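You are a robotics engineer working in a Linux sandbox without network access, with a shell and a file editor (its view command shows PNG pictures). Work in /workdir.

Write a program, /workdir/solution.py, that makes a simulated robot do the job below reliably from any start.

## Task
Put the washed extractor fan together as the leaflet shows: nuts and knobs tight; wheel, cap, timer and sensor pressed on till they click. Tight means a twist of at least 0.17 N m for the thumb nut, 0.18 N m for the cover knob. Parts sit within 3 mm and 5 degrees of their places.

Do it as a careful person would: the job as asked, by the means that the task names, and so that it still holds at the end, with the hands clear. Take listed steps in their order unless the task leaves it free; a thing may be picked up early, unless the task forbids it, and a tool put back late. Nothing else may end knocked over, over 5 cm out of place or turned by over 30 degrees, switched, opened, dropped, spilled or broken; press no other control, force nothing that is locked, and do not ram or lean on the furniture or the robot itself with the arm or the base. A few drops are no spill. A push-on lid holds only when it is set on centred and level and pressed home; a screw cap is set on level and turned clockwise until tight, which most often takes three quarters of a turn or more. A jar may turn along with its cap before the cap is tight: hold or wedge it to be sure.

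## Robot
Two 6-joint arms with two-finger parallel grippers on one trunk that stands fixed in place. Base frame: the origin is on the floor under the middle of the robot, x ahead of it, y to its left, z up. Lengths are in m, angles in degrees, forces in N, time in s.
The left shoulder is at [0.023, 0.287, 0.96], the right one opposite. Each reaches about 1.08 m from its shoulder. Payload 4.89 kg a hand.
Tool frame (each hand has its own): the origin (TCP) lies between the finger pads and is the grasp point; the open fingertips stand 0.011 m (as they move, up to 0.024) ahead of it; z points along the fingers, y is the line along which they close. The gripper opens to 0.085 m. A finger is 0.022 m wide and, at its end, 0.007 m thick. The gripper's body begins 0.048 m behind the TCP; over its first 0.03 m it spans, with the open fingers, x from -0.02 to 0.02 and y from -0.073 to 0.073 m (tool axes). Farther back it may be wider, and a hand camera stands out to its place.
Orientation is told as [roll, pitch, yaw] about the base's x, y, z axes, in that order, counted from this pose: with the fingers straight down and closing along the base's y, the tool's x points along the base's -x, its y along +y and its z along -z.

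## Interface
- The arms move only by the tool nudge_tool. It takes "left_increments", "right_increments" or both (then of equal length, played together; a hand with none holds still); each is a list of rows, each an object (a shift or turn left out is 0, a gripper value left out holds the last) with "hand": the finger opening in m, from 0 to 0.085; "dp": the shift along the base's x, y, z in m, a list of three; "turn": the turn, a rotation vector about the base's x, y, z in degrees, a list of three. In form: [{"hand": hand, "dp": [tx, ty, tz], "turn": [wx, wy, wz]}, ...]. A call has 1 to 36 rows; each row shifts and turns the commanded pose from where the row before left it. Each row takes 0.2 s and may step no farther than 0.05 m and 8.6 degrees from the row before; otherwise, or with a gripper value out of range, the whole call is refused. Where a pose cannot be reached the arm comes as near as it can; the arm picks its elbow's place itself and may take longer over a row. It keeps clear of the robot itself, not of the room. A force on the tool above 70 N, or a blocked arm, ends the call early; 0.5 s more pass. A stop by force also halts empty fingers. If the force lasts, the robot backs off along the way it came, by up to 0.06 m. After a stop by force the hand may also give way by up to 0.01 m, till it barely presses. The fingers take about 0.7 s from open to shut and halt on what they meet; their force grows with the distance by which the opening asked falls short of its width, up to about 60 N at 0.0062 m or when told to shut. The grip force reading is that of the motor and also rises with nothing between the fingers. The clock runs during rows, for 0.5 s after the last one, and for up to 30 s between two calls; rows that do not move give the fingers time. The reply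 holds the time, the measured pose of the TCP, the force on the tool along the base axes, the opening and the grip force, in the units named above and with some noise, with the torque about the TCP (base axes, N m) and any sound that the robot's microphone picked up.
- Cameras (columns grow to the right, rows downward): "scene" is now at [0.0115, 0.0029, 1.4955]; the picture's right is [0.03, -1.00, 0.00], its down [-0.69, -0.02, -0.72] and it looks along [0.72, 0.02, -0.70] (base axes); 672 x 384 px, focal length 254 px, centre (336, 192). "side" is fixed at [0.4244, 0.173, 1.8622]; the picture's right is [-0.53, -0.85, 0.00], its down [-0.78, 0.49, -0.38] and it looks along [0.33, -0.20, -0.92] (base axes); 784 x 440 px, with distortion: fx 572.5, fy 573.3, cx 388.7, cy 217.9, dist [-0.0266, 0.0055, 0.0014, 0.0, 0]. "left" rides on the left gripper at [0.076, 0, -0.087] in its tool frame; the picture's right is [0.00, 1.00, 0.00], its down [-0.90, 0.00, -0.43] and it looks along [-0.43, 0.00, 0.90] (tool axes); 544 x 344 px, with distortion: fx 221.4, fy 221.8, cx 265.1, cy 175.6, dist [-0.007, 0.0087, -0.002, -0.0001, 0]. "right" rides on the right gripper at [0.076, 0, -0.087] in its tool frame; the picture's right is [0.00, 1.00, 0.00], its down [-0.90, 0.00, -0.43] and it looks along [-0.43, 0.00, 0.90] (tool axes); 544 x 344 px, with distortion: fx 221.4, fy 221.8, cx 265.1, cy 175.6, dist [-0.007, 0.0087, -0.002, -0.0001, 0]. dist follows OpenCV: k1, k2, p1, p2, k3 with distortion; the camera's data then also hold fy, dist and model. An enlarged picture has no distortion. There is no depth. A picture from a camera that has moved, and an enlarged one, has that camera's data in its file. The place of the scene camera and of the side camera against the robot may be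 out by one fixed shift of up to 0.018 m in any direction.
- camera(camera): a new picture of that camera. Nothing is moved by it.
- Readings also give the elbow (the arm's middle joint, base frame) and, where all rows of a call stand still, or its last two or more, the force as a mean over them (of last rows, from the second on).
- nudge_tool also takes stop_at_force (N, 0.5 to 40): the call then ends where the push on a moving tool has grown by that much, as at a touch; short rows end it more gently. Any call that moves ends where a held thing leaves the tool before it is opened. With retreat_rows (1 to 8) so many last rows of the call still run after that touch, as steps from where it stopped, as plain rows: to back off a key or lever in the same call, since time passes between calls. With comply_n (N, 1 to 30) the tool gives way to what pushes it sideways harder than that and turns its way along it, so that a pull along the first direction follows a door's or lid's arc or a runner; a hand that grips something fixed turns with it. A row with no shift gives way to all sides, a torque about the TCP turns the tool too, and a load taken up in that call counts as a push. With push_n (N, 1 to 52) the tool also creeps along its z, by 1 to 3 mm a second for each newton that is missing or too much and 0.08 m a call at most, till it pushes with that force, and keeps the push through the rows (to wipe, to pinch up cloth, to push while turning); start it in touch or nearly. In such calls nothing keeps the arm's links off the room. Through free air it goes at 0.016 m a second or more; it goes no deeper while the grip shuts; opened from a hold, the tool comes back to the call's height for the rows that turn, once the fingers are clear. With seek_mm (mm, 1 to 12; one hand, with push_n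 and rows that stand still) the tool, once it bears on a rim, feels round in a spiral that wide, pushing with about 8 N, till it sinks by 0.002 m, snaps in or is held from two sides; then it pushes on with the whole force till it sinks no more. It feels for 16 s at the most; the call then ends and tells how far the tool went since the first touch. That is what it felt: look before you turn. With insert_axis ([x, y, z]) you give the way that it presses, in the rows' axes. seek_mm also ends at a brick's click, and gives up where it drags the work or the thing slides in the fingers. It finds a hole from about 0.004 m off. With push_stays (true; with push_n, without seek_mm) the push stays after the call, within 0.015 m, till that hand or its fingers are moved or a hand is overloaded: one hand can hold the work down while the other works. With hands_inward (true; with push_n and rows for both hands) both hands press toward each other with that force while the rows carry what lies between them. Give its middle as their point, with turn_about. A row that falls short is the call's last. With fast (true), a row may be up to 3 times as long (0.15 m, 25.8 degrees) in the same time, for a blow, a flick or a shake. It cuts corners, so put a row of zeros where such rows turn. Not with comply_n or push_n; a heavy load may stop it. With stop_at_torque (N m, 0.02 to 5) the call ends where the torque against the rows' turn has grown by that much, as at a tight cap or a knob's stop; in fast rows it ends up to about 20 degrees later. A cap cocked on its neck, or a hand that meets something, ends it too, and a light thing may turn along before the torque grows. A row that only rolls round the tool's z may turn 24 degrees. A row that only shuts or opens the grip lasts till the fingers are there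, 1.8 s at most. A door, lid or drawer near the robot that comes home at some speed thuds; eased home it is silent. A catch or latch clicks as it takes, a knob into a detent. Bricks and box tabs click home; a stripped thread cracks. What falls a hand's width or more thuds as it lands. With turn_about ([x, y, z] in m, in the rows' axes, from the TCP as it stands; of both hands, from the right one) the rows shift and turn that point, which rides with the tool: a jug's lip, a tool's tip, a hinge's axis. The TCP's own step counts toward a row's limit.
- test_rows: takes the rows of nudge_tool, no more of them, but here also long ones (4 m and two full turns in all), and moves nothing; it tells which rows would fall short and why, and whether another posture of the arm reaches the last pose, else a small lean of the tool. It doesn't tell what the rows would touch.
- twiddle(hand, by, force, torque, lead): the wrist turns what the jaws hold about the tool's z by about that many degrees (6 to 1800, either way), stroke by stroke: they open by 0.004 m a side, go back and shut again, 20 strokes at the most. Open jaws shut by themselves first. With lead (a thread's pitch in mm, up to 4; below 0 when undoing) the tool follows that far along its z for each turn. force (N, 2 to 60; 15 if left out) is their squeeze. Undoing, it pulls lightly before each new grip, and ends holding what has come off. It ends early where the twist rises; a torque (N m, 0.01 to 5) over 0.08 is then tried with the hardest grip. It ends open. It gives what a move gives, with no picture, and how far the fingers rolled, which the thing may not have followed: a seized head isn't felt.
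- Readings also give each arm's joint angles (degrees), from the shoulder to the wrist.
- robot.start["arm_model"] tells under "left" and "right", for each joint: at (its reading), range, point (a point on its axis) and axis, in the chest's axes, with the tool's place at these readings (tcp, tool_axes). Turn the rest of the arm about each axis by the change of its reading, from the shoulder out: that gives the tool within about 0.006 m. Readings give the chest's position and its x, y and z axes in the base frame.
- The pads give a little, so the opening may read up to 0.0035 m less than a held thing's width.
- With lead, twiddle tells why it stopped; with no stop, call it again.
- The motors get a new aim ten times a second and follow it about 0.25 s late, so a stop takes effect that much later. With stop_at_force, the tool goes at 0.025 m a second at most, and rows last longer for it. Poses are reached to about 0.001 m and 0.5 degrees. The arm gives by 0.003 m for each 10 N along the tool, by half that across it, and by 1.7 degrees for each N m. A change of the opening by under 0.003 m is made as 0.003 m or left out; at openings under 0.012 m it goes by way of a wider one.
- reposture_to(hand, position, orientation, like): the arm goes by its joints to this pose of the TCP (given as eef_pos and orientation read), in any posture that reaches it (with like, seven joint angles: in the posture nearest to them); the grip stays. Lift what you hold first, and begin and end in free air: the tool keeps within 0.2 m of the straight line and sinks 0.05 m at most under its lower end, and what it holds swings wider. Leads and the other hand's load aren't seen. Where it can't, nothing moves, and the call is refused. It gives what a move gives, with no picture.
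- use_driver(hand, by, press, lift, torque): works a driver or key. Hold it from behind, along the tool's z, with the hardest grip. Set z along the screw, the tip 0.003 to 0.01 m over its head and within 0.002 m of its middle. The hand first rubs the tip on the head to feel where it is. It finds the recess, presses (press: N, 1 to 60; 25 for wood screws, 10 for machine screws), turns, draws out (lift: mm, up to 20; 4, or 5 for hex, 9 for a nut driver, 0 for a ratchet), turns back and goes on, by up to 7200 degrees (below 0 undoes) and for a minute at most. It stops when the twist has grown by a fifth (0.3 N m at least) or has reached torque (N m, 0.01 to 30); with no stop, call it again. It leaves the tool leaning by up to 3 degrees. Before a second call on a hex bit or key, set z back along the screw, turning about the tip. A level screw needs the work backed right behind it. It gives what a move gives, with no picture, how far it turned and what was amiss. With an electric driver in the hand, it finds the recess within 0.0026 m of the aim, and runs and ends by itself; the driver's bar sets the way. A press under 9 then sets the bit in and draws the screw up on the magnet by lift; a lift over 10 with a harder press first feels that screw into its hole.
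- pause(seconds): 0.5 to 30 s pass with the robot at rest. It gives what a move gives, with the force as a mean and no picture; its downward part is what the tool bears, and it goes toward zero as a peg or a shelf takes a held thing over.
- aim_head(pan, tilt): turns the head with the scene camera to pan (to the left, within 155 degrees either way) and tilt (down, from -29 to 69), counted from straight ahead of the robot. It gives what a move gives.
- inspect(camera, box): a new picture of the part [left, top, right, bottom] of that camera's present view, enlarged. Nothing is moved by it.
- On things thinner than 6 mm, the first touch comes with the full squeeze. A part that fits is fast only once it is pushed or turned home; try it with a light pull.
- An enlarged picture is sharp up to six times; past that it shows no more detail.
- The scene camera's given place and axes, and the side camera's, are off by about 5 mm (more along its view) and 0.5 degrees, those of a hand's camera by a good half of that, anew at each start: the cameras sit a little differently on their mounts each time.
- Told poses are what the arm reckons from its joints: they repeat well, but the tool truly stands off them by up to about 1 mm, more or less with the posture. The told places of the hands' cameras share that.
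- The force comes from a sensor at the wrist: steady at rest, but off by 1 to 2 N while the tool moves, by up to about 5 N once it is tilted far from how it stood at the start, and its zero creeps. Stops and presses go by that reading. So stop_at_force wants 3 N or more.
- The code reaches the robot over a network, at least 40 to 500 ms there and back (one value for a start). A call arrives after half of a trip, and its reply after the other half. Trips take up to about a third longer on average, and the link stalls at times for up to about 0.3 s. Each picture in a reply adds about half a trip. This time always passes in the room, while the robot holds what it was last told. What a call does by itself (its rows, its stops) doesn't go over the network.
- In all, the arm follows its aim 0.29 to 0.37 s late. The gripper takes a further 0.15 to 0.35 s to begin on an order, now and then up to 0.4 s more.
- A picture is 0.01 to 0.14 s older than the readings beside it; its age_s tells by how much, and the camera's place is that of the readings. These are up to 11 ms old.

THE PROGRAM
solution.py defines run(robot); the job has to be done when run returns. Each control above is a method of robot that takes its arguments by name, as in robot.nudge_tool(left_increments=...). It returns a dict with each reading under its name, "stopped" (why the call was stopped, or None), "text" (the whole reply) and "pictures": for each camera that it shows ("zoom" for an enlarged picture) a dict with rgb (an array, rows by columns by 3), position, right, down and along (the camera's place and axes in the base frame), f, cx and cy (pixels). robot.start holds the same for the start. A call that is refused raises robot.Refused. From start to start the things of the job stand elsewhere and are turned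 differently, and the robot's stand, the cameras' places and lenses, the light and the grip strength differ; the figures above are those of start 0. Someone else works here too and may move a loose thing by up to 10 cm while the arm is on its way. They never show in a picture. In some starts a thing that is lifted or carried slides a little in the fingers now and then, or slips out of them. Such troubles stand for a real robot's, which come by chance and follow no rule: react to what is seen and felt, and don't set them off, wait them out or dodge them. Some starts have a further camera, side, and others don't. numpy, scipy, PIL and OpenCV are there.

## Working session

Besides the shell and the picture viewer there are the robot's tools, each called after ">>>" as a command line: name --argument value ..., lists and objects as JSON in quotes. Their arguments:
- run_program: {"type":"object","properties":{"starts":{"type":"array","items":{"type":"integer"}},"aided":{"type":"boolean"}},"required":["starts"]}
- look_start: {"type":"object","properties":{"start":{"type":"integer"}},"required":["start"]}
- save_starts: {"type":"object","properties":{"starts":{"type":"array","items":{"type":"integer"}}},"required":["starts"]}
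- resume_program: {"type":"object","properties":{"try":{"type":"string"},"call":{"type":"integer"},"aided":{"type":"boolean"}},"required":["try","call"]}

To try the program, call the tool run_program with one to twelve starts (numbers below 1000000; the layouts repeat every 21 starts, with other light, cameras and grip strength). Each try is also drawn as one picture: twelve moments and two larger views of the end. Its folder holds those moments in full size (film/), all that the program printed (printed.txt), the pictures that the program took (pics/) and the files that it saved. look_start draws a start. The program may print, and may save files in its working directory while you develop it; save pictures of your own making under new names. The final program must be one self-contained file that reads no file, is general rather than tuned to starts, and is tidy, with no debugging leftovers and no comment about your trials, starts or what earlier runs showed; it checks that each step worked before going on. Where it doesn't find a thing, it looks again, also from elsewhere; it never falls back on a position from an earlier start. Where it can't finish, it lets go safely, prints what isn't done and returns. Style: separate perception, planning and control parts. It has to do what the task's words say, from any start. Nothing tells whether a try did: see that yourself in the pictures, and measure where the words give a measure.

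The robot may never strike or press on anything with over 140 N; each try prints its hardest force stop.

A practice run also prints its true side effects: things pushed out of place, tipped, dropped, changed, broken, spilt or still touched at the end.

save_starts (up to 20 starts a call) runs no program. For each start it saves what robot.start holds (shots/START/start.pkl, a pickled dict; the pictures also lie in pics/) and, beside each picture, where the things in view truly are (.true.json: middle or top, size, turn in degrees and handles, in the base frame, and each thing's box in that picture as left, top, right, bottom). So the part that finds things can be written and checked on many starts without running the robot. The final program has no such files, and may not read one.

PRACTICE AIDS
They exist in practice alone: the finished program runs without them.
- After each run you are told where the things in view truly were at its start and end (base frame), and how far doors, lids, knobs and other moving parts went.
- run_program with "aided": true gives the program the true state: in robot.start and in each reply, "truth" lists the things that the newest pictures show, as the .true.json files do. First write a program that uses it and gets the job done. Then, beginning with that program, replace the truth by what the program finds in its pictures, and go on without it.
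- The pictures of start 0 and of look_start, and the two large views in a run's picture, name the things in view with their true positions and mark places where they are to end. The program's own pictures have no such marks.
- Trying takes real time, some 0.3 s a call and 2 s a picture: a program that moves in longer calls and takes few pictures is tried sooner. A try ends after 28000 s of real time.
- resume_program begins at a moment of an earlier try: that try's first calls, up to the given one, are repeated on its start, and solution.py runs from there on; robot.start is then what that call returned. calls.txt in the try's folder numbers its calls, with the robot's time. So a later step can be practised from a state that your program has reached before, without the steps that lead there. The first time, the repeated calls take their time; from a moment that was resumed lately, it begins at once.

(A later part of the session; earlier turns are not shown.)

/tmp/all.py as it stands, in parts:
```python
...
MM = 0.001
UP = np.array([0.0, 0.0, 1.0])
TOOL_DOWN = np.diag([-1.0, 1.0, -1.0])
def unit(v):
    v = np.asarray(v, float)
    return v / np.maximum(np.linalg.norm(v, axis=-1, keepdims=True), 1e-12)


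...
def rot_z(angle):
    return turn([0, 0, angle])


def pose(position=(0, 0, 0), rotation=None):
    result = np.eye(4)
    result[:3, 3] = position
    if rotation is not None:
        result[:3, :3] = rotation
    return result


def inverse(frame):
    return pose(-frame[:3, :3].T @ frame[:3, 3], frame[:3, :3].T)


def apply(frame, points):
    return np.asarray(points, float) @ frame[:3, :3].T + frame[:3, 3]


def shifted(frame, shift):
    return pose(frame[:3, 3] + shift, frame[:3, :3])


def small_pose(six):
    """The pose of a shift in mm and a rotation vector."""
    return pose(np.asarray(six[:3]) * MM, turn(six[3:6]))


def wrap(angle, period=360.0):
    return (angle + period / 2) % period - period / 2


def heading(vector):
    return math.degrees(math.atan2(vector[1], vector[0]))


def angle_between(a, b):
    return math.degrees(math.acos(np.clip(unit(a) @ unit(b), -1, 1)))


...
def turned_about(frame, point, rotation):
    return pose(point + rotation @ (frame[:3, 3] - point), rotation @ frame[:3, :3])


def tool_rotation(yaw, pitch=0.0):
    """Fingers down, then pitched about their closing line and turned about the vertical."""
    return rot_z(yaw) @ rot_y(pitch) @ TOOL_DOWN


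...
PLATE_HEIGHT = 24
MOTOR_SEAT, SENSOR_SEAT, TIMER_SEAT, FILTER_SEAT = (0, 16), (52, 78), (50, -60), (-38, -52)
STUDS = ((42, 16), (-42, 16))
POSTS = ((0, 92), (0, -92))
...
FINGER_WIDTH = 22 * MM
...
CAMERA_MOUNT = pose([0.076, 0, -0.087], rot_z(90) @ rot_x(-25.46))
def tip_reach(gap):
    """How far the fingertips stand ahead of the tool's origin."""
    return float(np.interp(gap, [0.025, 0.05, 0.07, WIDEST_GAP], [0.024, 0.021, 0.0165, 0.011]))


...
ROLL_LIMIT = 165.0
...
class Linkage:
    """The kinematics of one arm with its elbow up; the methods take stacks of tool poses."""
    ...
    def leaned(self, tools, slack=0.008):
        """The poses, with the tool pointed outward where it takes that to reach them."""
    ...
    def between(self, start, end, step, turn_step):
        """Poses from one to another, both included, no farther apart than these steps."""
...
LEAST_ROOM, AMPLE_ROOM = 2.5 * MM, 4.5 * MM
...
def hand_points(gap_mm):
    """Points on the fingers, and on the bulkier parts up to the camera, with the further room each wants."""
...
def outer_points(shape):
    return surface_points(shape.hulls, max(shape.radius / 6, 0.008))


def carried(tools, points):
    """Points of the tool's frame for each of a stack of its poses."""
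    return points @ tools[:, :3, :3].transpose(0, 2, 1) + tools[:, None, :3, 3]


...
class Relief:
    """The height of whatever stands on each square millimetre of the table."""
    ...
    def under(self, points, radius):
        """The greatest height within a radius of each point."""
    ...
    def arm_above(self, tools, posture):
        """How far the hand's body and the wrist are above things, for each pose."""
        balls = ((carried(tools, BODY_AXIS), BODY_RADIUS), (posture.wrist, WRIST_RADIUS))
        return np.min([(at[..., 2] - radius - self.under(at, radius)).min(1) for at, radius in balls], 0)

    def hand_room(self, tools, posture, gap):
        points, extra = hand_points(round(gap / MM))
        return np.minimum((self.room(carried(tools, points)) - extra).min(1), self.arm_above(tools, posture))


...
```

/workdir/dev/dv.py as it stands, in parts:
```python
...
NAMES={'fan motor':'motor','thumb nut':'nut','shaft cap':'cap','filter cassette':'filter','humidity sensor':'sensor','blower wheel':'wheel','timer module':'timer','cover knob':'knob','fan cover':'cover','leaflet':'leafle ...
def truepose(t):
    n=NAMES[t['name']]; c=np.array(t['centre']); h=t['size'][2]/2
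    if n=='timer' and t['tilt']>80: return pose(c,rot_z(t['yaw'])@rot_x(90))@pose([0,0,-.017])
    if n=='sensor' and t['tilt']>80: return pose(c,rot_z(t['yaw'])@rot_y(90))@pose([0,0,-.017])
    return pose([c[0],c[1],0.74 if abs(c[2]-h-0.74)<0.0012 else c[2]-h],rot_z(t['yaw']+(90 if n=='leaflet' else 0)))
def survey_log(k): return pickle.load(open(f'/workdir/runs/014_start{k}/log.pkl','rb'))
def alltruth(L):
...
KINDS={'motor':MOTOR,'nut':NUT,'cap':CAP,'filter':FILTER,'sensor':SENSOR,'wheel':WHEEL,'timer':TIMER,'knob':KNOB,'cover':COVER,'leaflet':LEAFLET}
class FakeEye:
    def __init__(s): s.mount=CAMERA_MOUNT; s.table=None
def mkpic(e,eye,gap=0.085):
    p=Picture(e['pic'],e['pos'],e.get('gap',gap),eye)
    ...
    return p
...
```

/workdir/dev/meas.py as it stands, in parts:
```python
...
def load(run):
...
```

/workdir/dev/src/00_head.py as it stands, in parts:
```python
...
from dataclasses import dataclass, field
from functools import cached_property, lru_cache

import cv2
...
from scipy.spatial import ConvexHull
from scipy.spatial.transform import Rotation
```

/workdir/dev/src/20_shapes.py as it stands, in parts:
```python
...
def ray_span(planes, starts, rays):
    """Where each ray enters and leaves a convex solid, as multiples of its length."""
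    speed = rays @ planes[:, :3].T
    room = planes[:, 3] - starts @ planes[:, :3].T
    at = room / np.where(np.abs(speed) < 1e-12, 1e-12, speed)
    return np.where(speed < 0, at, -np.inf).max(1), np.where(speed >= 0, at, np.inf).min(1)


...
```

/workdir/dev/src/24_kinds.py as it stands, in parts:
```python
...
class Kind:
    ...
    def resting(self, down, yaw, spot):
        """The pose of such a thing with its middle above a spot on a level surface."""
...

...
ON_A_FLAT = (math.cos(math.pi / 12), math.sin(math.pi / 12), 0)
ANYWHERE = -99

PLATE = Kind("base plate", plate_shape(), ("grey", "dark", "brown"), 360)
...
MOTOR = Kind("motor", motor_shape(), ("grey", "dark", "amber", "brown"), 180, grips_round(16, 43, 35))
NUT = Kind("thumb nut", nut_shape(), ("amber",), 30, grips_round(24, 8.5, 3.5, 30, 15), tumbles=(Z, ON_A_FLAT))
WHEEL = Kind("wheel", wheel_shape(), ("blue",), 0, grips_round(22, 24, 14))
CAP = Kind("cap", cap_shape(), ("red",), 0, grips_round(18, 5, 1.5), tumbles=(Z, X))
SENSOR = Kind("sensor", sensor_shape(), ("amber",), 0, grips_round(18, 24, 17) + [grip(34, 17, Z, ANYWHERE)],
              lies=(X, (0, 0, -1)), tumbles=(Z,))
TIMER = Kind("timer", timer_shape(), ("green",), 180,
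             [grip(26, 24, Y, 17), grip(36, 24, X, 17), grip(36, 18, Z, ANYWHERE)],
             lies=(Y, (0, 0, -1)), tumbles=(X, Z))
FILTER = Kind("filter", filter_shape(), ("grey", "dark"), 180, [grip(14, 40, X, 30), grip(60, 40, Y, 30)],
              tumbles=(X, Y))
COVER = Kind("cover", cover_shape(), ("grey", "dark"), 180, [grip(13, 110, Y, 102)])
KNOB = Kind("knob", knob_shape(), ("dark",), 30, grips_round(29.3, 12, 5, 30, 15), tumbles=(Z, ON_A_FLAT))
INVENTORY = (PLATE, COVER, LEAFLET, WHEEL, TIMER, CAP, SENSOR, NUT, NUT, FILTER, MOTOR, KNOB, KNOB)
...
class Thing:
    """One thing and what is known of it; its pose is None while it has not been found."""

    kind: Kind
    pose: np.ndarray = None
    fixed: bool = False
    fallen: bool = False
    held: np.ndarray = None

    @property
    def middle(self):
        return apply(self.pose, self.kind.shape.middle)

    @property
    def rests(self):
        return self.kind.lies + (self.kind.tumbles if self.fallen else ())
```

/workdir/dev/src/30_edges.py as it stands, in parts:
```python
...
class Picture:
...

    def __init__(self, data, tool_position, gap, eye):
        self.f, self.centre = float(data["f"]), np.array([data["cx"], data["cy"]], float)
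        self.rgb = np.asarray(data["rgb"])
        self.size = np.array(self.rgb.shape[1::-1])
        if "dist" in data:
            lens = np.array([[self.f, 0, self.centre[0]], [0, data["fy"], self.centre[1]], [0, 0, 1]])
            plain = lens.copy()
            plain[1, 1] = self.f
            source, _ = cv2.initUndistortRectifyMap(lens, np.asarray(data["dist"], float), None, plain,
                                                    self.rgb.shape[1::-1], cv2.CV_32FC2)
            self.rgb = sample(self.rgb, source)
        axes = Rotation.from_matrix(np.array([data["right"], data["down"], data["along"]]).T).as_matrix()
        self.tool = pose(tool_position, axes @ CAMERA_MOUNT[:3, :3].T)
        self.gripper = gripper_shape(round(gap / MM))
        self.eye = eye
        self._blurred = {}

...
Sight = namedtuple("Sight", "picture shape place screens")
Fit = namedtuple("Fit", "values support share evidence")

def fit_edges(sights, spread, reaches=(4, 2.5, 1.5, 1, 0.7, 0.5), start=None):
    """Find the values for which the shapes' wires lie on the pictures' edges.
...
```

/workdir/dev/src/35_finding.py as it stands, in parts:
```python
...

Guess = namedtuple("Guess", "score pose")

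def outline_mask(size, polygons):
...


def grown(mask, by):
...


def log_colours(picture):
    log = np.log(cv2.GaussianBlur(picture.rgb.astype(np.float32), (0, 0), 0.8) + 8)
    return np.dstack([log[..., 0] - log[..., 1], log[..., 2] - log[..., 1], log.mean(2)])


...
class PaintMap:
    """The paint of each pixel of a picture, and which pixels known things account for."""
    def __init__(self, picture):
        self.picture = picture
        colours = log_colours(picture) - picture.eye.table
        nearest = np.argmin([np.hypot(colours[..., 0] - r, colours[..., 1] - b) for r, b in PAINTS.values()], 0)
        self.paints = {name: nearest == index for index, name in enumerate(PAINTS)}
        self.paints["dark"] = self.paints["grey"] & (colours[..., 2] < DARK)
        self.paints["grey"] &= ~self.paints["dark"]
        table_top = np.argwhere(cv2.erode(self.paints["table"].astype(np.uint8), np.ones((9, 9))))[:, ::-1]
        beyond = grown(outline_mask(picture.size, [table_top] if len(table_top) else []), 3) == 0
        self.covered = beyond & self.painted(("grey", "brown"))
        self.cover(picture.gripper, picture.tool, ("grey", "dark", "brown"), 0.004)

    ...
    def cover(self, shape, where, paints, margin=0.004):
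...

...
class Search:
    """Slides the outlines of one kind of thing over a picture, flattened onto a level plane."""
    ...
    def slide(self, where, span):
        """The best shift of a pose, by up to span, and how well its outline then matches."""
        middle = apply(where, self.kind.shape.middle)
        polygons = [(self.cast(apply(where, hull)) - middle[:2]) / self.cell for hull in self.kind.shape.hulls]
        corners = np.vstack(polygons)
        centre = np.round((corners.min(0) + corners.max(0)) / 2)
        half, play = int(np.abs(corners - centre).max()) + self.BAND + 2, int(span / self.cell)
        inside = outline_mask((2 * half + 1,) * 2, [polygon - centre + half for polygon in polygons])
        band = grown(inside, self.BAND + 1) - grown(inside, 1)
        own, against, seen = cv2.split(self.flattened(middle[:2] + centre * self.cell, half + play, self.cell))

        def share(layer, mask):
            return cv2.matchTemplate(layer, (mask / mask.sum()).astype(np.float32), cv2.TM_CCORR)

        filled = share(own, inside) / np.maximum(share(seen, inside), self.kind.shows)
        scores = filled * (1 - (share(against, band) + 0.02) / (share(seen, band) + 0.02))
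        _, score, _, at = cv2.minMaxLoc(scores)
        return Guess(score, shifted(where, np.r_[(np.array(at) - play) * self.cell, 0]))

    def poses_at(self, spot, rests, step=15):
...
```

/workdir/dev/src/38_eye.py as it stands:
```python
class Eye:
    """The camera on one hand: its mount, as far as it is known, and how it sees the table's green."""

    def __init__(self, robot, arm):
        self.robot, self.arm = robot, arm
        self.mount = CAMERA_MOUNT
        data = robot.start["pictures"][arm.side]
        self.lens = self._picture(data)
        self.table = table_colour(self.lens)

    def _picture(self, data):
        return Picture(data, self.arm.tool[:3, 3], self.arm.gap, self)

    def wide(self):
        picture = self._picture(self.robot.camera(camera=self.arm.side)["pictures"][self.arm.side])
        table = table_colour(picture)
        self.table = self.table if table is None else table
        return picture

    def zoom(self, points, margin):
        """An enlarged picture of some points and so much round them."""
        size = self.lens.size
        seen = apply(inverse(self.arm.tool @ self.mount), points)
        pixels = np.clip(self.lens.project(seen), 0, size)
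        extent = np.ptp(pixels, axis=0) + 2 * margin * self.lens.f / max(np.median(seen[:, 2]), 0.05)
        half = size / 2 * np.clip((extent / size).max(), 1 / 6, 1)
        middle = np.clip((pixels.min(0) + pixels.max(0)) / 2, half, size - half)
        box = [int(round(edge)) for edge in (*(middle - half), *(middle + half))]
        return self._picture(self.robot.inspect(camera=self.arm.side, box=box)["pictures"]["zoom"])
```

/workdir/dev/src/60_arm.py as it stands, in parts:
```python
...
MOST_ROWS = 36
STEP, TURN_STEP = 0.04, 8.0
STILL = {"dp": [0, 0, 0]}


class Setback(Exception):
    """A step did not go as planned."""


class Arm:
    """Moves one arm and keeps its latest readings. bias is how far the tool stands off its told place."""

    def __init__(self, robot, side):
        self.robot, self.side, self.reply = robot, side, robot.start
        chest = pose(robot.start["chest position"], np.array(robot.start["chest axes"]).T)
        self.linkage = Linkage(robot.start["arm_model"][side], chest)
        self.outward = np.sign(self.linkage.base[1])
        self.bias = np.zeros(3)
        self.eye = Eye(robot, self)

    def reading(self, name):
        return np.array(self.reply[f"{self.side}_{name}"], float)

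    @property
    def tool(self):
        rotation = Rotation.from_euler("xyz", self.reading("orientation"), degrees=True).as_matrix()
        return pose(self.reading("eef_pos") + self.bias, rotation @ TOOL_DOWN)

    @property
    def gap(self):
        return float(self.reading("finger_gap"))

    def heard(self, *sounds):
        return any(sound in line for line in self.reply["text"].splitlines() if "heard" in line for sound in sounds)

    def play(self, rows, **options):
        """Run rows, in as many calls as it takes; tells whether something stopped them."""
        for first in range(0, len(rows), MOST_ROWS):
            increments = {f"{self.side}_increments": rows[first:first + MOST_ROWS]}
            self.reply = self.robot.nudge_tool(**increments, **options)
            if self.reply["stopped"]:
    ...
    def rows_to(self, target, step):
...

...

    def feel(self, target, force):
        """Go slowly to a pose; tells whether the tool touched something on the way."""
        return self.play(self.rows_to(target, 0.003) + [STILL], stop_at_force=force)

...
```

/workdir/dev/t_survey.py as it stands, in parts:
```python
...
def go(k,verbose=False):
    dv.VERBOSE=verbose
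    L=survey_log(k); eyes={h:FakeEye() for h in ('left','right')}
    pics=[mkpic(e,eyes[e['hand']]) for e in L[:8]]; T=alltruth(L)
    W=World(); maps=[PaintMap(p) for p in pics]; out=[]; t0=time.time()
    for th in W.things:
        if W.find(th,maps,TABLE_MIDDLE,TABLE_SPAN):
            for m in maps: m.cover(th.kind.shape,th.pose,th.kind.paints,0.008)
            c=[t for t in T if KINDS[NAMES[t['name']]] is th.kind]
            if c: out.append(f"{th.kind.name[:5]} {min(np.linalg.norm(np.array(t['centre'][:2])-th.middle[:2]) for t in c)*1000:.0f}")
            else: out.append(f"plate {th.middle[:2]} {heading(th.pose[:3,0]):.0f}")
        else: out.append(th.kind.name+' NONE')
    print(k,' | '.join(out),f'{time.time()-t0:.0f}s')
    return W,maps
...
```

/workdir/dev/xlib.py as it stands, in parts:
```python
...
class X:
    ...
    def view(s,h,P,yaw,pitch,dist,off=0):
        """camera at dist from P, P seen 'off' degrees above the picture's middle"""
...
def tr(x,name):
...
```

View /tmp/a.png

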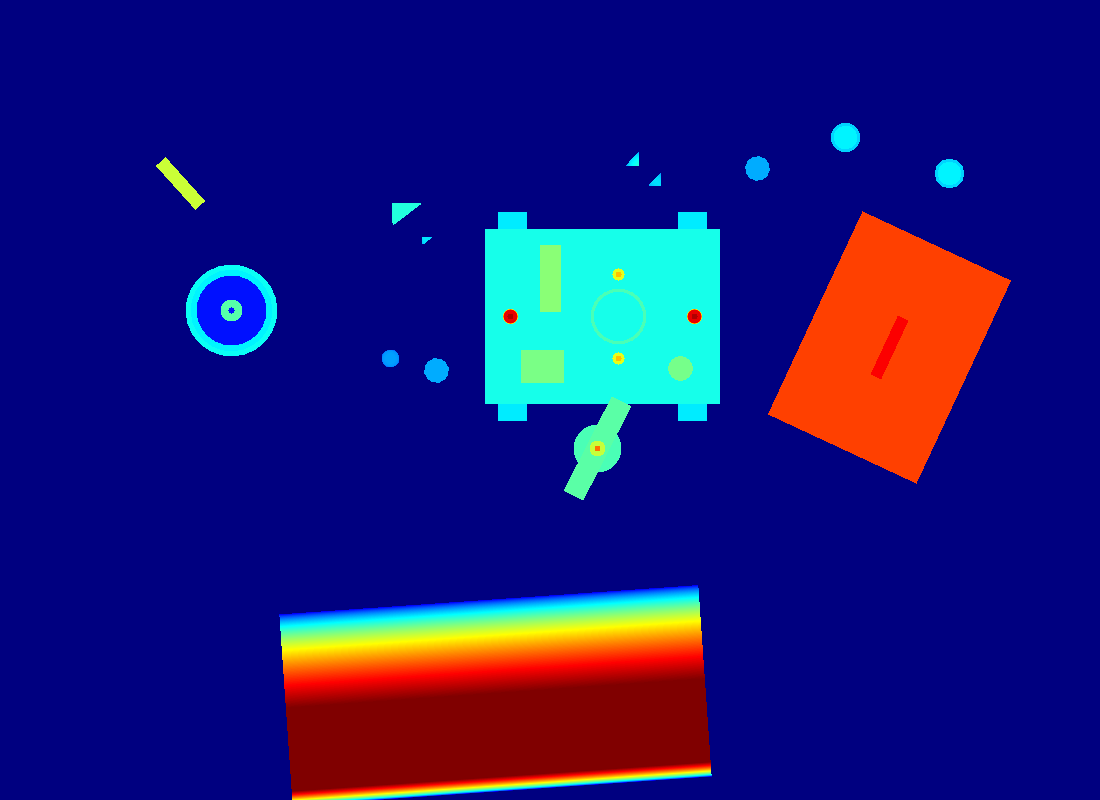

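```bash
cd /workdir/dev; python - <<'E'
def sub(f,*pairs):
    s=open(f).read()
    for a,b in pairs:
        assert a in s,(f,a)
        s=s.replace(a,b)
    open(f,'w').write(s)
sub('src/20_shapes.py',('''    room = planes[:, 3] - starts @ planes[:, :3].T
    at = room / np.where(np.abs(speed) < 1e-12, 1e-12, speed)
''','''    speed[np.abs(speed) < 1e-12] = 1e-12
    at = (planes[:, 3] - starts @ planes[:, :3].T) / speed
'''))
sub('src/30_edges.py',('''    def __init__(self, data, tool_position, gap, eye):''','''    def __init__(self, data, told_position, gap, eye):'''),
('''        self.tool = pose(tool_position, axes @ CAMERA_MOUNT[:3, :3].T)''','''        self.told = pose(told_position, axes @ CAMERA_MOUNT[:3, :3].T)'''),
('''    @property
    def camera(self):''','''    @property
    def tool(self):
        return shifted(self.told, self.eye.bias)

    @property
    def camera(self):'''))
sub('src/38_eye.py',('''    """The camera on one hand: its mount, as far as it is known, and how it sees the table's green."""''',
'''    """The camera on one hand, with what is known of its errors: how it is mounted, how it sees
    the table's green, and the bias by which the hand stands off its told place."""'''),
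('''        self.mount = CAMERA_MOUNT
        data = robot.start["pictures"][arm.side]
        self.lens = self._picture(data)
''','''        self.mount, self.bias = CAMERA_MOUNT, np.zeros(3)
        self.lens = self._picture(robot.start["pictures"][arm.side])
'''),("self.arm.tool[:3, 3], self.arm.gap",'self.arm.reading("eef_pos"), self.arm.gap'))
sub('src/60_arm.py',(''' bias is how far the tool stands off its told place."""''','"""'),("        self.bias = np.zeros(3)\n",""),("+ self.bias","+ self.eye.bias"),
('''    def feel(self, target, force):''','''    def feel(self, target, force, step=0.002):'''),("self.rows_to(target, 0.003)","self.rows_to(target, step)"),
("STEP, TURN_STEP = 0.04, 8.0\n",""),('''class Setback(Exception):
    """A step did not go as planned."""


''',''))
sub('src/00_head.py',('''from scipy.spatial.transform import Rotation
''','''from scipy.spatial.transform import Rotation


class Setback(Exception):
    """A step did not go as planned."""
'''))
sub('dv.py',("s.table=None","s.table=None; s.bias=np.zeros(3)"))
sub('src/24_kinds.py',("ANYWHERE = -99\n",""),("ANYWHERE","0"),
('''    """One thing and what is known of it; its pose is None while it has not been found."""''',
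'''    """One thing and what is known of it. A lost thing keeps the pose that it was last seen in,
    if any; held is its pose in the frame of the tool while a hand has it."""'''),
('''    fixed: bool = False
''','''    lost: bool = True
    fixed: bool = False
'''))
sub('src/35_finding.py',('"Guess", "score pose"','"Guess", "score pose shown"'),
('''        filled = share(own, inside) / np.maximum(share(seen, inside), self.kind.shows)''','''        shown = share(seen, inside)
        filled = share(own, inside) / np.maximum(shown, self.kind.shows)'''),
("self.cell, 0]))\n","self.cell, 0]), shown[play, play])\n"),
('''        table_top = np.argwhere(cv2.erode(self.paints["table"].astype(np.uint8), np.ones((9, 9))))[:, ::-1]
        beyond = grown(outline_mask(picture.size, [table_top] if len(table_top) else []), 3) == 0
''','''        self.table_top = np.argwhere(large_patches(self.paints["table"]))[:, ::-1]
        beyond = grown(outline_mask(picture.size, [self.table_top] if len(self.table_top) else []), 3) == 0
'''),
('''def log_colours(picture):''','''def large_patches(mask):
    """A mask without its rim, and without the patches that are small beside its largest."""
    _, labels, stats, _ = cv2.connectedComponentsWithStats(cv2.erode(mask.astype(np.uint8), np.ones((7, 7))))
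    areas = np.r_[0, stats[1:, cv2.CC_STAT_AREA]]
    return (areas > 0.1 * areas.max())[labels]


def log_colours(picture):'''))
E
cat >> src/24_kinds.py <<'E'


@dataclass
class Seat:
    """Where a part belongs on the plate (mm), and at which yaws. On its way down it meets its
    seat entry mm above that place, and slips on to slip mm above it at most."""

    kind: Kind
    at: tuple
    height: float
    entry: float
    slip: float
    yaws: tuple = tuple(range(0, 360, 15))
    press_gap: float = None
    torque: float = None

    def poses(self, plate):
        return np.array([plate @ pose(np.r_[self.at, self.height] * MM, rot_z(yaw)) for yaw in self.yaws])


CROSSWISE = (90, -90)
LEAFLET_STEPS = (
    Seat(MOTOR, MOTOR_SEAT, 0, 17, 1.5, CROSSWISE),
    *(Seat(NUT, stud, 32.5, 14.5, 9, torque=0.17) for stud in STUDS),
    Seat(WHEEL, MOTOR_SEAT, 49, 39, 8, press_gap=10),
    Seat(CAP, MOTOR_SEAT, 81, 7, 4, press_gap=0),
    Seat(SENSOR, SENSOR_SEAT, 0, 12.3, 5, press_gap=0),
    Seat(TIMER, TIMER_SEAT, 0, 13, 5, CROSSWISE, press_gap=14),
    Seat(FILTER, FILTER_SEAT, 0, 15, 1.5, CROSSWISE),
    Seat(COVER, (0, 0), 0, 16.5, 1.5, CROSSWISE),
    *(Seat(KNOB, post, 99.5, 13, 9, torque=0.18) for post in POSTS))
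E
cat > src/40_world.py <<'E'


# ======================================================================================
# Perception: what is known of the things on the table
# ======================================================================================

TABLE_HEIGHT = 0.74
TABLE_MIDDLE, TABLE_SPAN = np.array([0.85, 0.0, 0.0]), 0.75
LIKELY, SURE = 0.45, 0.5
FINE_REACHES = (3, 2, 1.3, 0.8, 0.5)


def slid(kind, where, values):
    """A pose shifted on the level by two values in mm and turned about its middle by a third."""
    turned = turned_about(where, apply(where, kind.shape.middle), rot_z(values[2]))
    return shifted(turned, [values[0] * MM, values[1] * MM, 0])


def is_upright(where):
    return where[2, 2] > 0.9


def lookalikes(kind, where):
    """The poses that are hard to tell from this one by the outline alone."""
    turns = {30: (0, 10, -10), 360: (0, 180)}.get(kind.period, (0,)) if is_upright(where) else (0, 90, 180, 270)
    return [slid(kind, where, (0, 0, angle)) for angle in turns]


def turned_like(kind, where, other):
    """Of the poses in which a thing looks the same as in this one, the nearest to another."""
    angle = heading((other[:3, :3] @ where[:3, :3].T)[:, 0])
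    if abs(where[2, 2]) < 0.9:
        return where
    return slid(kind, where, (0, 0, angle - wrap(angle, kind.period) if kind.period else angle))


class World:
    """The things, their poses, and the ways to bring these up to date from pictures."""

    def __init__(self):
        self.floor = TABLE_HEIGHT
        self.things = [Thing(kind) for kind in INVENTORY]
        self.plate = self.things[0]
        self.table_corners = np.zeros((0, 2))

    def standing(self):
        """The things whose place is known and that no hand holds."""
        return [thing for thing in self.things if thing.pose is not None and thing.held is None]

    def on_table(self, points, margin):
        sides = ConvexHull(self.table_corners).equations
        return (points[:, :2] @ sides[:, :2].T + sides[:, 2] < -margin).all(1)

    def screens(self, picture, subject, where):
        """Whatever else may hide a thing from a camera."""
        into = inverse(picture.camera)
        sight = unit(apply(into @ where, subject.kind.shape.middle))
        screens = [(picture.gripper, into @ picture.tool, 0.001)]
        for thing in self.things:
            if thing is not subject and not thing.lost:
                seen = into @ (thing.pose if thing.held is None else picture.tool @ thing.held)
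                aside = np.linalg.norm(np.cross(apply(seen, thing.kind.shape.middle), sight))
                if aside < thing.kind.shape.radius + subject.kind.shape.radius:
                    screens.append((thing.kind.shape, seen, 0.0 if thing.fixed else 0.001))
        return screens

    def fit(self, thing, picture, place, spread, reaches):
        """Fit the values from which place makes a thing's pose; gives the fit and that pose."""
        into = inverse(picture.camera)
        screens = self.screens(picture, thing, place(np.zeros(len(spread))))
        fit = fit_edges([Sight(picture, thing.kind.shape, lambda v: into @ place(v), screens)], spread, reaches)
        return fit, place(fit.values)

    def fit_level(self, thing, guesses, picture, reaches):
        """Of some guesses at a resting thing's pose, the one that best fits a picture's edges."""
        spread = (2 * reaches[0], 2 * reaches[0], 10)
        return max((self.fit(thing, picture, partial(slid, thing.kind, guess), spread, reaches) for guess in guesses),
                   key=lambda result: result[0].evidence)

    def find(self, thing, paint_maps):
        """Search the unexplained parts of some pictures for a thing."""
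        kind, patches = thing.kind, []
        floor = self.floor + (PLATE_HEIGHT * MM if False else 0)
        for paint_map in paint_maps:
            found = Search(paint_map, kind, floor).find(TABLE_MIDDLE, TABLE_SPAN, thing.rests)
            patches += [(guesses, paint_map.picture) for guesses in found if guesses[0].score > LIKELY]
        best, reaches = 0.0, np.geomspace(max(4.0, kind.shape.radius / MM / 10), 1.5, 5)
        for guesses, picture in sorted(patches, key=lambda patch: -patch[0][0].score)[:6]:
            poses = [guess.pose for guess in guesses[:4] if guess.score > 0.8 * guesses[0].score]
            fit, where = self.fit_level(thing, poses, picture, reaches)
            merit = fit.support * guesses[0].score * math.sqrt(fit.share)
            if fit.support > SURE and merit > best:
                best, thing.pose, thing.lost = merit, where, False
            trace(3, 'find', kind.name, apply(where, kind.shape.middle)[:2], heading(where[:3, 0]), 'score', guesses[0].score, 'support', fit.support, 'share', fit.share, 'merit', merit)
        trace(1, 'found' if best else 'not found', kind.name, thing.middle if best else '', best)

    def confirm(self, thing, paint_maps):
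        """Follow a loose thing in the picture that shows it best; it is lost if it has left its place."""
        views = [(Search(paint_map, thing.kind, thing.floor).slide(thing.pose, 0.008), paint_map.picture)
                 for paint_map in paint_maps if np.linalg.norm((thing.middle - paint_map.picture.tool[:3, 3])[:2]) < 0.25]
        guess, picture = max(views, key=lambda view: view[0].shown, default=(None, None))
        if guess is None or guess.shown < 0.75:
            return
        fit, where = self.fit_level(thing, [guess.pose], picture, (4, 2.5, 1.5, 1))
        trace(2, 'confirm', thing.kind.name, 'score', guess.score, 'shown', guess.shown, 'support', fit.support, 'share', fit.share, 'moved', (where - thing.pose)[:2, 3] / MM)
        if guess.score > LIKELY and fit.support > SURE:
            thing.pose = where
        elif fit.share > 0.3:
            thing.lost = True

    def update(self, pictures):
        """Check the loose things in some wide pictures, and search these for the lost ones."""
        paint_maps = [PaintMap(picture) for picture in pictures]
        for searching in (False, True):
            for thing in self.things:
                if thing.lost != searching or thing.held is not None:
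                    continue
                if searching:
                    self.find(thing, paint_maps)
                elif not thing.fixed:
                    self.confirm(thing, paint_maps)
                for paint_map in [] if thing.lost else paint_maps:
                    paint_map.cover(thing.kind.shape, thing.pose, thing.kind.paints)
        for paint_map in paint_maps:
            self._note_table(paint_map)

    def _note_table(self, paint_map):
        camera = paint_map.picture.camera
        rays = paint_map.picture.rays(paint_map.table_top) @ camera[:3, :3].T
        rays = rays[rays[:, 2] < -0.5]
        corners = np.vstack([self.table_corners, camera[:2, 3] + rays[:, :2] * (self.floor - camera[2, 3]) / rays[:, 2:]])
        if len(corners) > 3:
            self.table_corners = corners[ConvexHull(corners).vertices]

    def measure(self, thing, picture):
        """Refine a loose thing's pose from a close picture."""
        fit, where = self.fit_level(thing, lookalikes(thing.kind, thing.pose), picture, FINE_REACHES)
        trace(1, 'measure', thing.kind.name, 'support', fit.support, 'share', fit.share, 'moved', (apply(where, thing.kind.shape.middle) - thing.middle)[:2] / MM, 'turn', heading((where @ inverse(thing.pose))[:3, 0]))
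        if fit.support < SURE:
            thing.lost = True
            raise Setback(f"the {thing.kind.name} is not where it was")
        thing.pose = turned_like(thing.kind, where, thing.pose)

    def measure_held(self, thing, picture):
        """Refine how a thing sits in the fingers. Its depth there is known, unless it has slid."""
        pads = pose([0, 0, 0.016])

        def place(values):
            return picture.tool @ pads @ small_pose(values) @ inverse(pads) @ thing.held

        fit, where = self.fit(thing, picture, place, (2, 1, 0.3, 0.5, 2, 1), FINE_REACHES)
        free, slipped = self.fit(thing, picture, place, (5, 1, 5, 0.5, 8, 1), (8, 5) + FINE_REACHES)
        trace(1, 'held', thing.kind.name, fit.values, 'support', fit.support, 'share', fit.share, '| free', free.values, free.support)
        if free.support > fit.support + 0.1 or (abs(free.values[2]) > 1.5 and free.support > fit.support):
            fit, where = free, slipped
        if fit.support < SURE:
            raise Setback(f"the {thing.kind.name} has shifted in the fingers")
        thing.held = inverse(picture.tool) @ where

    def measure_seated(self, thing, picture):
        """Refine the pose of a thing that stands in its seat, where it can hardly lie off sideways."""
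        def place(guess, values):
            return guess @ small_pose(values)

        fit, where = max((self.fit(thing, picture, partial(place, guess), (0.4, 0.4, 4, 1.5, 1.5, 8), FINE_REACHES)
                          for guess in lookalikes(thing.kind, thing.pose)), key=lambda result: result[0].evidence)
        trace(1, 'seated', thing.kind.name, fit.values, 'support', fit.support, 'share', fit.share)
        if fit.support < SURE:
            raise Setback(f"the {thing.kind.name} does not show in its seat")
        thing.pose = where

    def align(self, picture):
        """Correct a hand's bias from how the fixed things show in its picture."""
        into = inverse(picture.camera)
        sights = [Sight(picture, thing.kind.shape, lambda v, at=thing.pose: into @ shifted(at, np.r_[v * MM, 0]),
                        self.screens(picture, thing, thing.pose)) for thing in self.things if thing.fixed]
        fit = fit_edges(sights, (1, 1), (2, 1.3, 0.8, 0.5))
        trace(1, 'align', fit.values, 'support', fit.support, 'evidence', fit.evidence, 'bias', picture.eye.bias / MM)
        if fit.evidence > 10:
            picture.eye.bias[:2] -= fit.values * MM

    def calibrate(self, eye, pictures, reaches):
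        """Fit a camera's mount to its pictures of the plate. The first camera settles where the
        plate is; what a later fit finds different is the bias of that hand."""
        def place(picture, values):
            return inverse(picture.camera @ small_pose(values[:6])) @ slid(PLATE, self.plate.pose, values[6:])

        sights = [Sight(picture, PLATE.shape, partial(place, picture),
                        self.screens(picture, self.plate, self.plate.pose)) for picture in pictures]
        fit = fit_edges(sights, (4, 4, 4, 0.6, 0.6, 0.6, 6, 6, 2), reaches)
        trace(1, 'calibrate', fit.values, 'support', fit.support)
        if fit.support < SURE:
            self.plate.lost = True
            raise Setback("the base plate does not show as it should")
        eye.mount = eye.mount @ small_pose(fit.values[:6])
        if self.plate.fixed:
            eye.bias[:2] -= fit.values[6:8] * MM
        self.plate.pose = slid(PLATE, self.plate.pose, fit.values[6:] * ((0, 0, 1) if self.plate.fixed else 1))
        self.plate.fixed = True
E
python - <<'E'
exec(open('/dev/stdin').read()) if False else None
def sub(f,*pairs):
    s=open(f).read()
    for a,b in pairs:
        assert a in s,(f,a)
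        s=s.replace(a,b)
    open(f,'w').write(s)
sub('src/00_head.py',("lru_cache\n","lru_cache, partial\n"))
sub('src/24_kinds.py',('''    @property
    def rests(self):''','''    @property
    def corners(self):
        return apply(self.pose, self.kind.shape.corners)

    @property
    def floor(self):
        return self.corners[:, 2].min()

    @property
    def rests(self):'''))
sub('src/40_world.py',("        floor = self.floor + (PLATE_HEIGHT * MM if False else 0)\n",""),("Search(paint_map, kind, floor)","Search(paint_map, kind, self.floor)"))
open('sub.py','w').write('''def sub(f,*pairs):
    f='/workdir/dev/'+(f if '/' in f or not f[0].isdigit() else __import__('glob').glob('src/'+f+'*',root_dir='/workdir/dev')[0])
    s=open(f).read()
    for a,b in pairs:
        assert s.count(a)>=1,(f,a)
        s=s.replace(a,b)
    open(f,'w').write(s)
''')
E
cat > src/01_trace.py <<'E'


TRACE = 2
def trace(level, *items):
    if level <= TRACE:
        print('  ' * level, *(f'{i:.2f}' if isinstance(i, (float, np.floating)) else np.array2string(i, precision=4 if np.abs(i).max() < 1.5 and i.size == 3 else 2, suppress_small=True, max_line_width=200) if isinstance(i, np.ndarray) else i for i in items))
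E
cat > src/55_plans.py <<'E'


# ======================================================================================
# Planning: grasps, transfers and flights
# ======================================================================================

STEP, TURN_STEP = 0.04, 8.0
FINGER_PLAY = 5 * MM
PITCHES = (0, 10, -10, 20, -20, 30, -30, 45, -45, 60, -60)
SEAT_TILT, TABLE_TILT = 21, 61
HEADROOM, ASTRAY = 0.015, 0.1
DETOUR_COST = 3.0

Grasps = namedtuple("Grasps", "widths tools")
Transfer = namedtuple("Transfer", "cost arm width grasp goal seats")
Transfer.__doc__ = "grasp is the tool's pose in the thing's frame; seats tells whether the goal is the thing's seat."


def grasps(kind, where):
    """The ways to take a resting thing with the fingers closing level, in its own frame."""
    floor, half, widths, tools = apply(where, kind.shape.corners)[:, 2].min(), FINGER_WIDTH / 2, [], []
    for hold in kind.grips:
        across, at = where[:3, :3] @ hold.across, apply(where, hold.at)
        if abs(across[2]) > 0.15:
            continue
        lowest = max(floor + LEAST_ROOM, where[2, 3] + hold.lowest if is_upright(where) else at[2] - 0.01)
        for side, pitch in product((90, -90), PITCHES):
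            rotation = tool_rotation(heading(across) + side, pitch)
            pad = np.r_[at[:2], lowest + half * (abs(rotation[2, 0]) + abs(rotation[2, 2]))]
            tools.append(inverse(where) @ pose(pad - (tip_reach(hold.width) - half) * rotation[:, 2], rotation))
            widths.append(hold.width)
    return Grasps(np.array(widths), np.reshape(tools, (-1, 4, 4)))


def open_gap(width):
    return width + 2 * FINGER_PLAY


class Planner:
    """Plans among the things as they stand now; subject is the one that is to be moved."""

    def __init__(self, world, arms, subject=None):
        self.world, self.arms, self.subject = world, arms, subject

    @cached_property
    def relief(self):
        return Relief(self.world.floor, self.world.standing())

    @cached_property
    def others(self):
        return Relief(self.world.floor, [thing for thing in self.world.standing() if thing is not self.subject])

    @cached_property
    def loose(self):
        return Relief(self.world.floor, [t for t in self.world.standing() if t.kind.grips and not t.fixed])

    @staticmethod
    def pose_costs(relief, arm, tools, gap, most_tilt):
        """How awkward each of a stack of tool poses is; infinite where it cannot be taken."""
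        posture, tilt = arm.linkage.posture(tools), np.degrees(np.arccos(np.clip(-tools[:, 2, 2], -1, 1)))
        able = np.flatnonzero((posture.slack > 0.003) & (np.abs(posture.roll) < ROLL_LIMIT) & (tilt < most_tilt))
        room = np.zeros(len(tools))
        if len(able):
            _, first, alike = np.unique(tools[able].round(4) + 0.0, axis=0, return_index=True, return_inverse=True)
            distinct = tools[able[first]]
            room[able] = relief.hand_room(distinct, arm.linkage.posture(distinct), gap)[alike.ravel()]
        cost = (3 * (tilt / most_tilt) ** 1.5 + np.clip(AMPLE_ROOM - room, 0, None) / MM
                + np.clip(1 - posture.slack / 0.04, 0, None) ** 2 + 0.4 * (posture.roll / 180) ** 2)
        return np.where(room >= LEAST_ROOM - 1e-6, cost, np.inf)

    def grasp_costs(self, relief, places, holds, most_tilt):
        """The costs by arm, place of the thing and grasp."""
        costs = np.full((len(self.arms), len(places), len(holds.widths)), np.inf)
        for (index, arm), width in product(enumerate(self.arms), np.unique(holds.widths)):
            tools = (places[:, None] @ holds.tools[holds.widths == width]).reshape(-1, 4, 4)
            found = self.pose_costs(relief, arm, tools, open_gap(width), most_tilt)
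            costs[index][:, holds.widths == width] = found.reshape(len(places), -1)
        return costs

    def _cheapest(self, costs, holds, goals, seats):
        if not np.isfinite(costs).any():
            return Transfer(np.inf, None, None, None, None, seats)
        arm, goal, hold = np.unravel_index(np.argmin(costs), costs.shape)
        return Transfer(costs[arm, goal, hold], self.arms[arm], holds.widths[hold], holds.tools[hold], goals[goal], seats)

    def free_spots(self, near, count=16):
        """Roomy spots on the table, some way apart, the nearer ones first."""
        grid = np.mgrid[0.5:1.0:0.01, -0.5:0.5:0.01].reshape(2, -1).T
        spots = np.c_[grid, np.full(len(grid), self.world.floor)]
        radius = self.subject.kind.shape.radius
        spots = spots[self.world.on_table(spots, radius + 0.02)]
        roomy = np.array([self.others.under(spots, radius + more) < self.world.floor + MM for more in (0.02, 0.04, 0.06)])
        merit = np.where(roomy[0], 0.1 * roomy.sum(0) - np.linalg.norm((spots - near)[:, :2], axis=1), -np.inf)
        chosen = []
        while len(chosen) < count and np.isfinite(merit).any():
            chosen.append(spots[np.argmax(merit)])
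            merit[np.linalg.norm(spots - chosen[-1], axis=1) < 0.07] = -np.inf
        return chosen

    def _stop_overs(self, holds, picks, down, seat_poses):
        """Transfers to free spots where the thing rests this way down and from where it can go on:
        to its seat if it is upright there, else to stand upright."""
        kind = self.subject.kind
        usable = np.isfinite(picks).any((0, 1))
        holds, picks = Grasps(holds.widths[usable], holds.tools[usable]), picks[..., usable]
        onward = grasps(kind, kind.resting(down, 0, np.zeros(3)))
        seating = self.grasp_costs(self.others, seat_poses, onward, SEAT_TILT)
        for spot in self.free_spots((self.subject.middle + seat_poses[0, :3, 3]) / 2):
            stops, upright = (np.array([kind.resting(rest, yaw, spot) for yaw in range(0, 360, 15)]) for rest in (down, -UP))
            there = picks + self.grasp_costs(self.others, stops, holds, TABLE_TILT)
            if np.isfinite(there).any():
                last = seating if down[2] else self.grasp_costs(self.others, upright, onward, TABLE_TILT)
                on = self.grasp_costs(self.others, stops, onward, TABLE_TILT) + last.min(1, keepdims=True)
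                way = np.linalg.norm(spot - self.subject.middle) + np.linalg.norm(spot - seat_poses[0, :3, 3])
                yield self._cheapest(there + on.min((0, 2))[:, None] + DETOUR_COST + way, holds, stops, False)

    def transfer(self, seat_poses):
        """The next move of the thing: into its seat, or to the table on its way there."""
        thing = self.subject
        holds = grasps(thing.kind, thing.pose)
        picks = self.grasp_costs(self.relief, thing.pose[None], holds, TABLE_TILT)
        costs = picks + self.grasp_costs(self.others, seat_poses, holds, SEAT_TILT)
        options = [self._cheapest(costs, holds, seat_poses, True)]
        if options[0].cost > DETOUR_COST:
            options += self._stop_overs(holds, picks, -UP, seat_poses)
        for down in thing.kind.lies + thing.kind.tumbles:
            if down[2] == 0 and not any(np.isfinite(option.cost) for option in options):
                options += self._stop_overs(holds, picks, down, seat_poses)
        best = min(options, key=lambda option: option.cost)
        if not np.isfinite(best.cost):
            raise Setback(f"no way was found to take the {thing.kind.name} to its place")
        return best

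    def upright_tool(self, position, gap, yaws, arms=None):
        """The best arm and pose for working straight down at a place, at one of these yaws."""
        options = []
        for arm in arms or self.arms:
            tools = arm.linkage.leaned([pose(position, tool_rotation(yaw)) for yaw in yaws], 0.004)
            costs = self.pose_costs(self.others, arm, tools, gap, SEAT_TILT)
            options.append((costs.min(), arm, tools[np.argmin(costs)]))
        cost, arm, tool = min(options, key=lambda option: option[0])
        if not np.isfinite(cost):
            raise Setback("there is no room for the hand")
        return arm, tool

    def sweep(self, position, gap):
        """The best arm for turning something at a place, and the yaws from and to which it is free to."""
        options = []
        for arm in self.arms:
            yaws = arm.linkage.posture(pose(position, TOOL_DOWN)).bearing - np.arange(-160, 161, 5)
            costs = self.pose_costs(self.others, arm, np.array([pose(position, tool_rotation(y)) for y in yaws]), gap, SEAT_TILT)
            ends = np.flatnonzero(np.diff(np.r_[0, np.isfinite(costs), 0])).reshape(-1, 2)
            options += [(costs[a:b].min() + 20 / (b - a), arm, yaws[a], yaws[b - 1]) for a, b in ends if b - a > 12]
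        if not options:
            raise Setback("there is no room to turn the hand")
        return min(options, key=lambda option: option[0])[1:]

    def flight(self, arm, end, gap):
        """Poses from where an arm is to another pose: up, across above everything, and down."""
        linkage, start, points = arm.linkage, arm.tool, hand_points(round(gap / MM))[0]
        for thing in self.world.things:
            if thing.held is not None:
                points = np.vstack([points, apply(thing.held, outer_points(thing.kind.shape))])
        slack = np.clip(linkage.posture(np.array([start, end])).slack.min(), 0.003, 0.008)
        across = linkage.between(start, end, STEP, TURN_STEP)
        apart = np.abs(np.subtract.outer(*[np.arange(len(across))] * 2))
        for _ in range(3):
            tools = linkage.leaned(across, slack)
            at = carried(tools, points)
            tops = np.maximum(self.relief.under(at, 0.02), self.loose.under(at, ASTRAY))
            above = np.minimum((at[..., 2] - tops).min(1), self.relief.arm_above(tools, linkage.posture(tools)))
            wanted = across[:, 2, 3] + np.maximum(HEADROOM - above, 0)
            across[:, 2, 3] = (wanted - 0.02 * np.maximum(apart - 1, 0)).max(1)
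        up, down = (linkage.between(a, b, 0.02, TURN_STEP) for a, b in ((start, across[0]), (across[-1], end)))
        corners = [start, *linkage.leaned(np.vstack([up[1:], across, across[-1:], down[:-1]]), slack), end]
        return np.vstack([[start]] + [linkage.between(a, b, 1.2 * STEP, 8.4)[1:] for a, b in zip(corners, corners[1:])])
E
python -c "
from sub import sub
sub('00',('partial\n','partial\nfrom itertools import product\n'))"
cat > t_plan.py <<'E'
from dv import *
class FArm:
    def __init__(s,st,h): s.side=h; s.linkage=Linkage(st['arm_model'][h],pose(st['chest position']))
def go(k):
    L=survey_log(k); eyes={h:FakeEye() for h in ('left','right')}
    pics=[mkpic(e,eyes[e['hand']]) for e in L[:8]]; T=alltruth(L)
    W=World(); maps=[PaintMap(p) for p in pics]; W.find(W.plate,maps); W.plate.fixed=True
    for m in maps: W._note_table(m)
    for th in W.things[1:]:
        t=[t for t in T if KINDS[NAMES[t['name']]] is th.kind][0]; T.remove(t); th.pose=truepose(t); th.lost=False
    st=pickle.load(open(f'/workdir/shots/0/start.pkl','rb')); arms=[FArm(st,h) for h in('left','right')]
    out=[];t0=time.time()
    for seat in LEAFLET_STEPS:
        th=[t for t in W.things if t.kind is seat.kind and not t.fixed][0]; o=seat.kind.name[-5:]
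        for n in range(4):
            try: tr=Planner(W,arms,th).transfer(seat.poses(W.plate.pose))
            except Setback as e: o+=' FAIL'; th.pose=seat.poses(W.plate.pose)[0]; break
            a,b=th.pose@tr.grasp,tr.goal@tr.grasp
            o+=f' {tr.arm.side[0]}{angle_between(a[:3,2],-UP):.0f}/{angle_between(b[:3,2],-UP):.0f}:{tr.cost:.1f}'+('' if tr.seats else f'@{tr.goal[0,3]:.2f},{tr.goal[1,3]:.2f}')
            th.pose=tr.goal
            if tr.seats: break
        th.fixed=True
        try:
          if seat.torque:
            g=th.kind.grips[0]; arm,y0,y1=Planner(W,arms,th).sweep(apply(th.pose,UP*(g.lowest+.0015+.024)),g.width+.008); o+=f' sw {arm.side[0]}{y0-y1:.0f}'
          if seat.press_gap is not None:
            arm,T_=Planner(W,arms,th).upright_tool(np.r_[th.pose[:2,3],th.corners[:,2].max()+.022],seat.press_gap*MM,range(0,360,15)); o+=f' pr {arm.side[0]}{angle_between(T_[:3,2],-UP):.0f}'
        except Setback as e: o+=' NOROOM'
        out.append(o)
    print(k,W.plate.pose[:2,3],'edge',W.table_corners[:,0].min().round(2),' | '.join(out),f'{time.time()-t0:.0f}s')
import dv; dv.TRACE=0
for k in sys.argv[1:]: go(int(k))
E
python t_plan.py 1 2 3 4 & python t_plan.py 5 6 7 8; wait
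```

```text
1 [0.817 0.052] edge 0.62 motor l10/10:2.5 | b nut l0/0:0.5 sw l95 | b nut r0/0:0.5 sw r100 | wheel r0/0:1.2 NOROOM | cap r0/0:0.8 pr l0 | ensor r45/45:7.6@0.68,0.10 l0/0:0.5 pr l0 | timer r45/45:11.4@0.73,-0.18 r45/45:8.0@0.73,-0.16 r0/0:0.9 pr r0 | ilter r45/45:11.5@0.76,-0.26 r10/10:8.0@0.77,-0.16 r10/10:7.9@0.78,-0.16 r10/10:7.9@0.79,-0.16 | cover l0/0:0.6 | knob l0/0:0.5 sw l320 | knob l0/0:0.7 sw r320 19s
2 [0.766 0.05 ] edge 0.57 motor r0/0:0.5 | b nut l0/0:0.5 sw l95 | b nut r0/0:0.5 sw l95 | wheel r0/0:0.8 NOROOM | cap l0/0:0.5 pr l0 | ensor r45/45:7.9@0.72,-0.11 l0/0:0.5 pr l0 | timer FAIL pr r0 | ilter l45/45:11.4@0.63,-0.14 r10/10:8.0@0.65,-0.17 r10/10:7.9@0.68,-0.16 r10/10:7.9@0.69,-0.16 | cover l0/0:0.6 | knob l0/0:0.5 sw l320 | knob l0/0:0.5 sw l320 19s
3 [ 0.765 -0.049] edge 0.57 motor r0/0:0.8 | b nut r0/0:0.5 sw l95 | b nut r0/0:0.5 sw l100 | wheel r10/10:2.4 NOROOM | cap r0/0:0.5 pr r0 | ensor FAIL pr r0 | timer r30/60:8.0@0.86,-0.26 r0/0:0.6 pr r0 | ilter r45/45:11.3@0.72,-0.26 r10/10:7.9@0.71,-0.26 r10/10:7.9@0.71,-0.26 r10/10:7.9@0.71,-0.26 | cover l0/0:0.6 | knob l0/0:0.5 sw l320 | knob r0/0:0.8 sw r320 16s
4 [0.82 0.05] edge 0.62 motor r0/0:0.8 | b nut r10/10:1.8 sw l100 | b nut r0/0:0.5 sw l95 | wheel r0/0:1.0 NOROOM | cap l0/0:0.5 pr l0 | ensor r30/30:10.1@0.94,-0.14 r45/45:7.9@0.72,-0.15 l0/0:0.5 pr l0 | timer r30/60:8.4@0.68,0.03 r0/0:1.0 pr r0 | ilter r45/45:11.4@0.79,-0.15 r10/10:8.0@0.78,-0.15 r10/10:8.0@0.78,-0.15 r10/10:8.0@0.78,-0.15 | cover l0/0:0.6 | knob l0/0:0.5 sw l320 | knob l0/0:0.8 sw r320 18s
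5 [ 0.816 -0.05 ] edge 0.62 motor r0/0:0.5 | b nut r0/0:0.5 sw r95 | b nut r0/0:0.5 sw l95 | wheel r0/0:0.8 pr r0 | cap r0/0:0.3 pr r0 | ensor r10/10:8.7@0.94,-0.25 r45/45:8.0@0.66,-0.09 l0/0:0.7 pr l0 | timer r30/60:11.8@0.86,-0.26 r45/45:7.7@0.78,-0.26 r0/0:0.6 pr r0 | ilter r45/45:11.5@0.82,-0.34 r10/10:8.0@0.81,-0.27 r10/10:7.9@0.81,-0.27 r10/10:7.9@0.81,-0.27 | cover l0/0:0.8 | knob l0/0:0.5 sw l320 | knob r0/0:0.5 sw r320 19s
6 [0.767 0.   ] edge 0.57 motor l10/10:2.1 | b nut r0/0:0.5 sw l95 | b nut r10/10:1.7 sw l95 | wheel l0/0:0.8 pr r0 | cap r0/0:0.3 pr l0 | ensor r45/45:7.8@0.63,-0.19 l0/0:0.5 pr l0 | timer r30/60:7.9@0.82,-0.28 r0/0:0.6 pr r0 | ilter r45/45:11.4@0.69,-0.22 r10/10:7.9@0.70,-0.22 r10/10:7.9@0.70,-0.22 r10/10:7.9@0.70,-0.22 | cover l0/0:0.6 | knob l0/0:0.5 sw l320 | knob l0/0:0.5 sw r320 18s
7 [ 0.763 -0.052] edge 0.57 motor r0/0:0.5 | b nut r0/0:0.5 sw l95 | b nut r0/0:0.5 sw l95 | wheel r0/0:0.8 NOROOM | cap r0/0:0.5 pr r0 | ensor r30/60:8.0@0.92,-0.22 r0/0:0.5 pr r0 | timer r45/45:7.6@0.81,-0.27 r0/0:0.6 pr r0 | ilter r45/45:11.5@0.68,-0.27 r10/10:7.9@0.68,-0.27 r10/10:7.9@0.68,-0.27 r10/10:7.9@0.68,-0.27 | cover l0/0:0.6 | knob l0/0:0.5 sw l320 | knob l10/10:1.8 sw r320 17s
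8 [0.765 0.051] edge 0.57 motor r10/10:1.7 | b nut r0/0:0.6 sw l100 | b nut r0/0:0.5 sw l95 | wheel r0/0:0.8 NOROOM | cap r0/0:0.5 pr l0 | ensor l45/45:7.6@0.62,0.17 l0/0:0.5 pr l0 | timer r45/45:11.4@0.76,-0.17 r45/45:7.6@0.74,-0.16 r0/0:0.6 pr r0 | ilter r45/45:11.4@0.75,-0.15 r10/10:8.0@0.73,-0.15 r10/10:8.0@0.72,-0.16 r10/10:7.9@0.71,-0.16 | cover l0/0:0.7 | knob l10/10:1.7 sw l320 | knob l0/0:0.5 sw l320 21s
```

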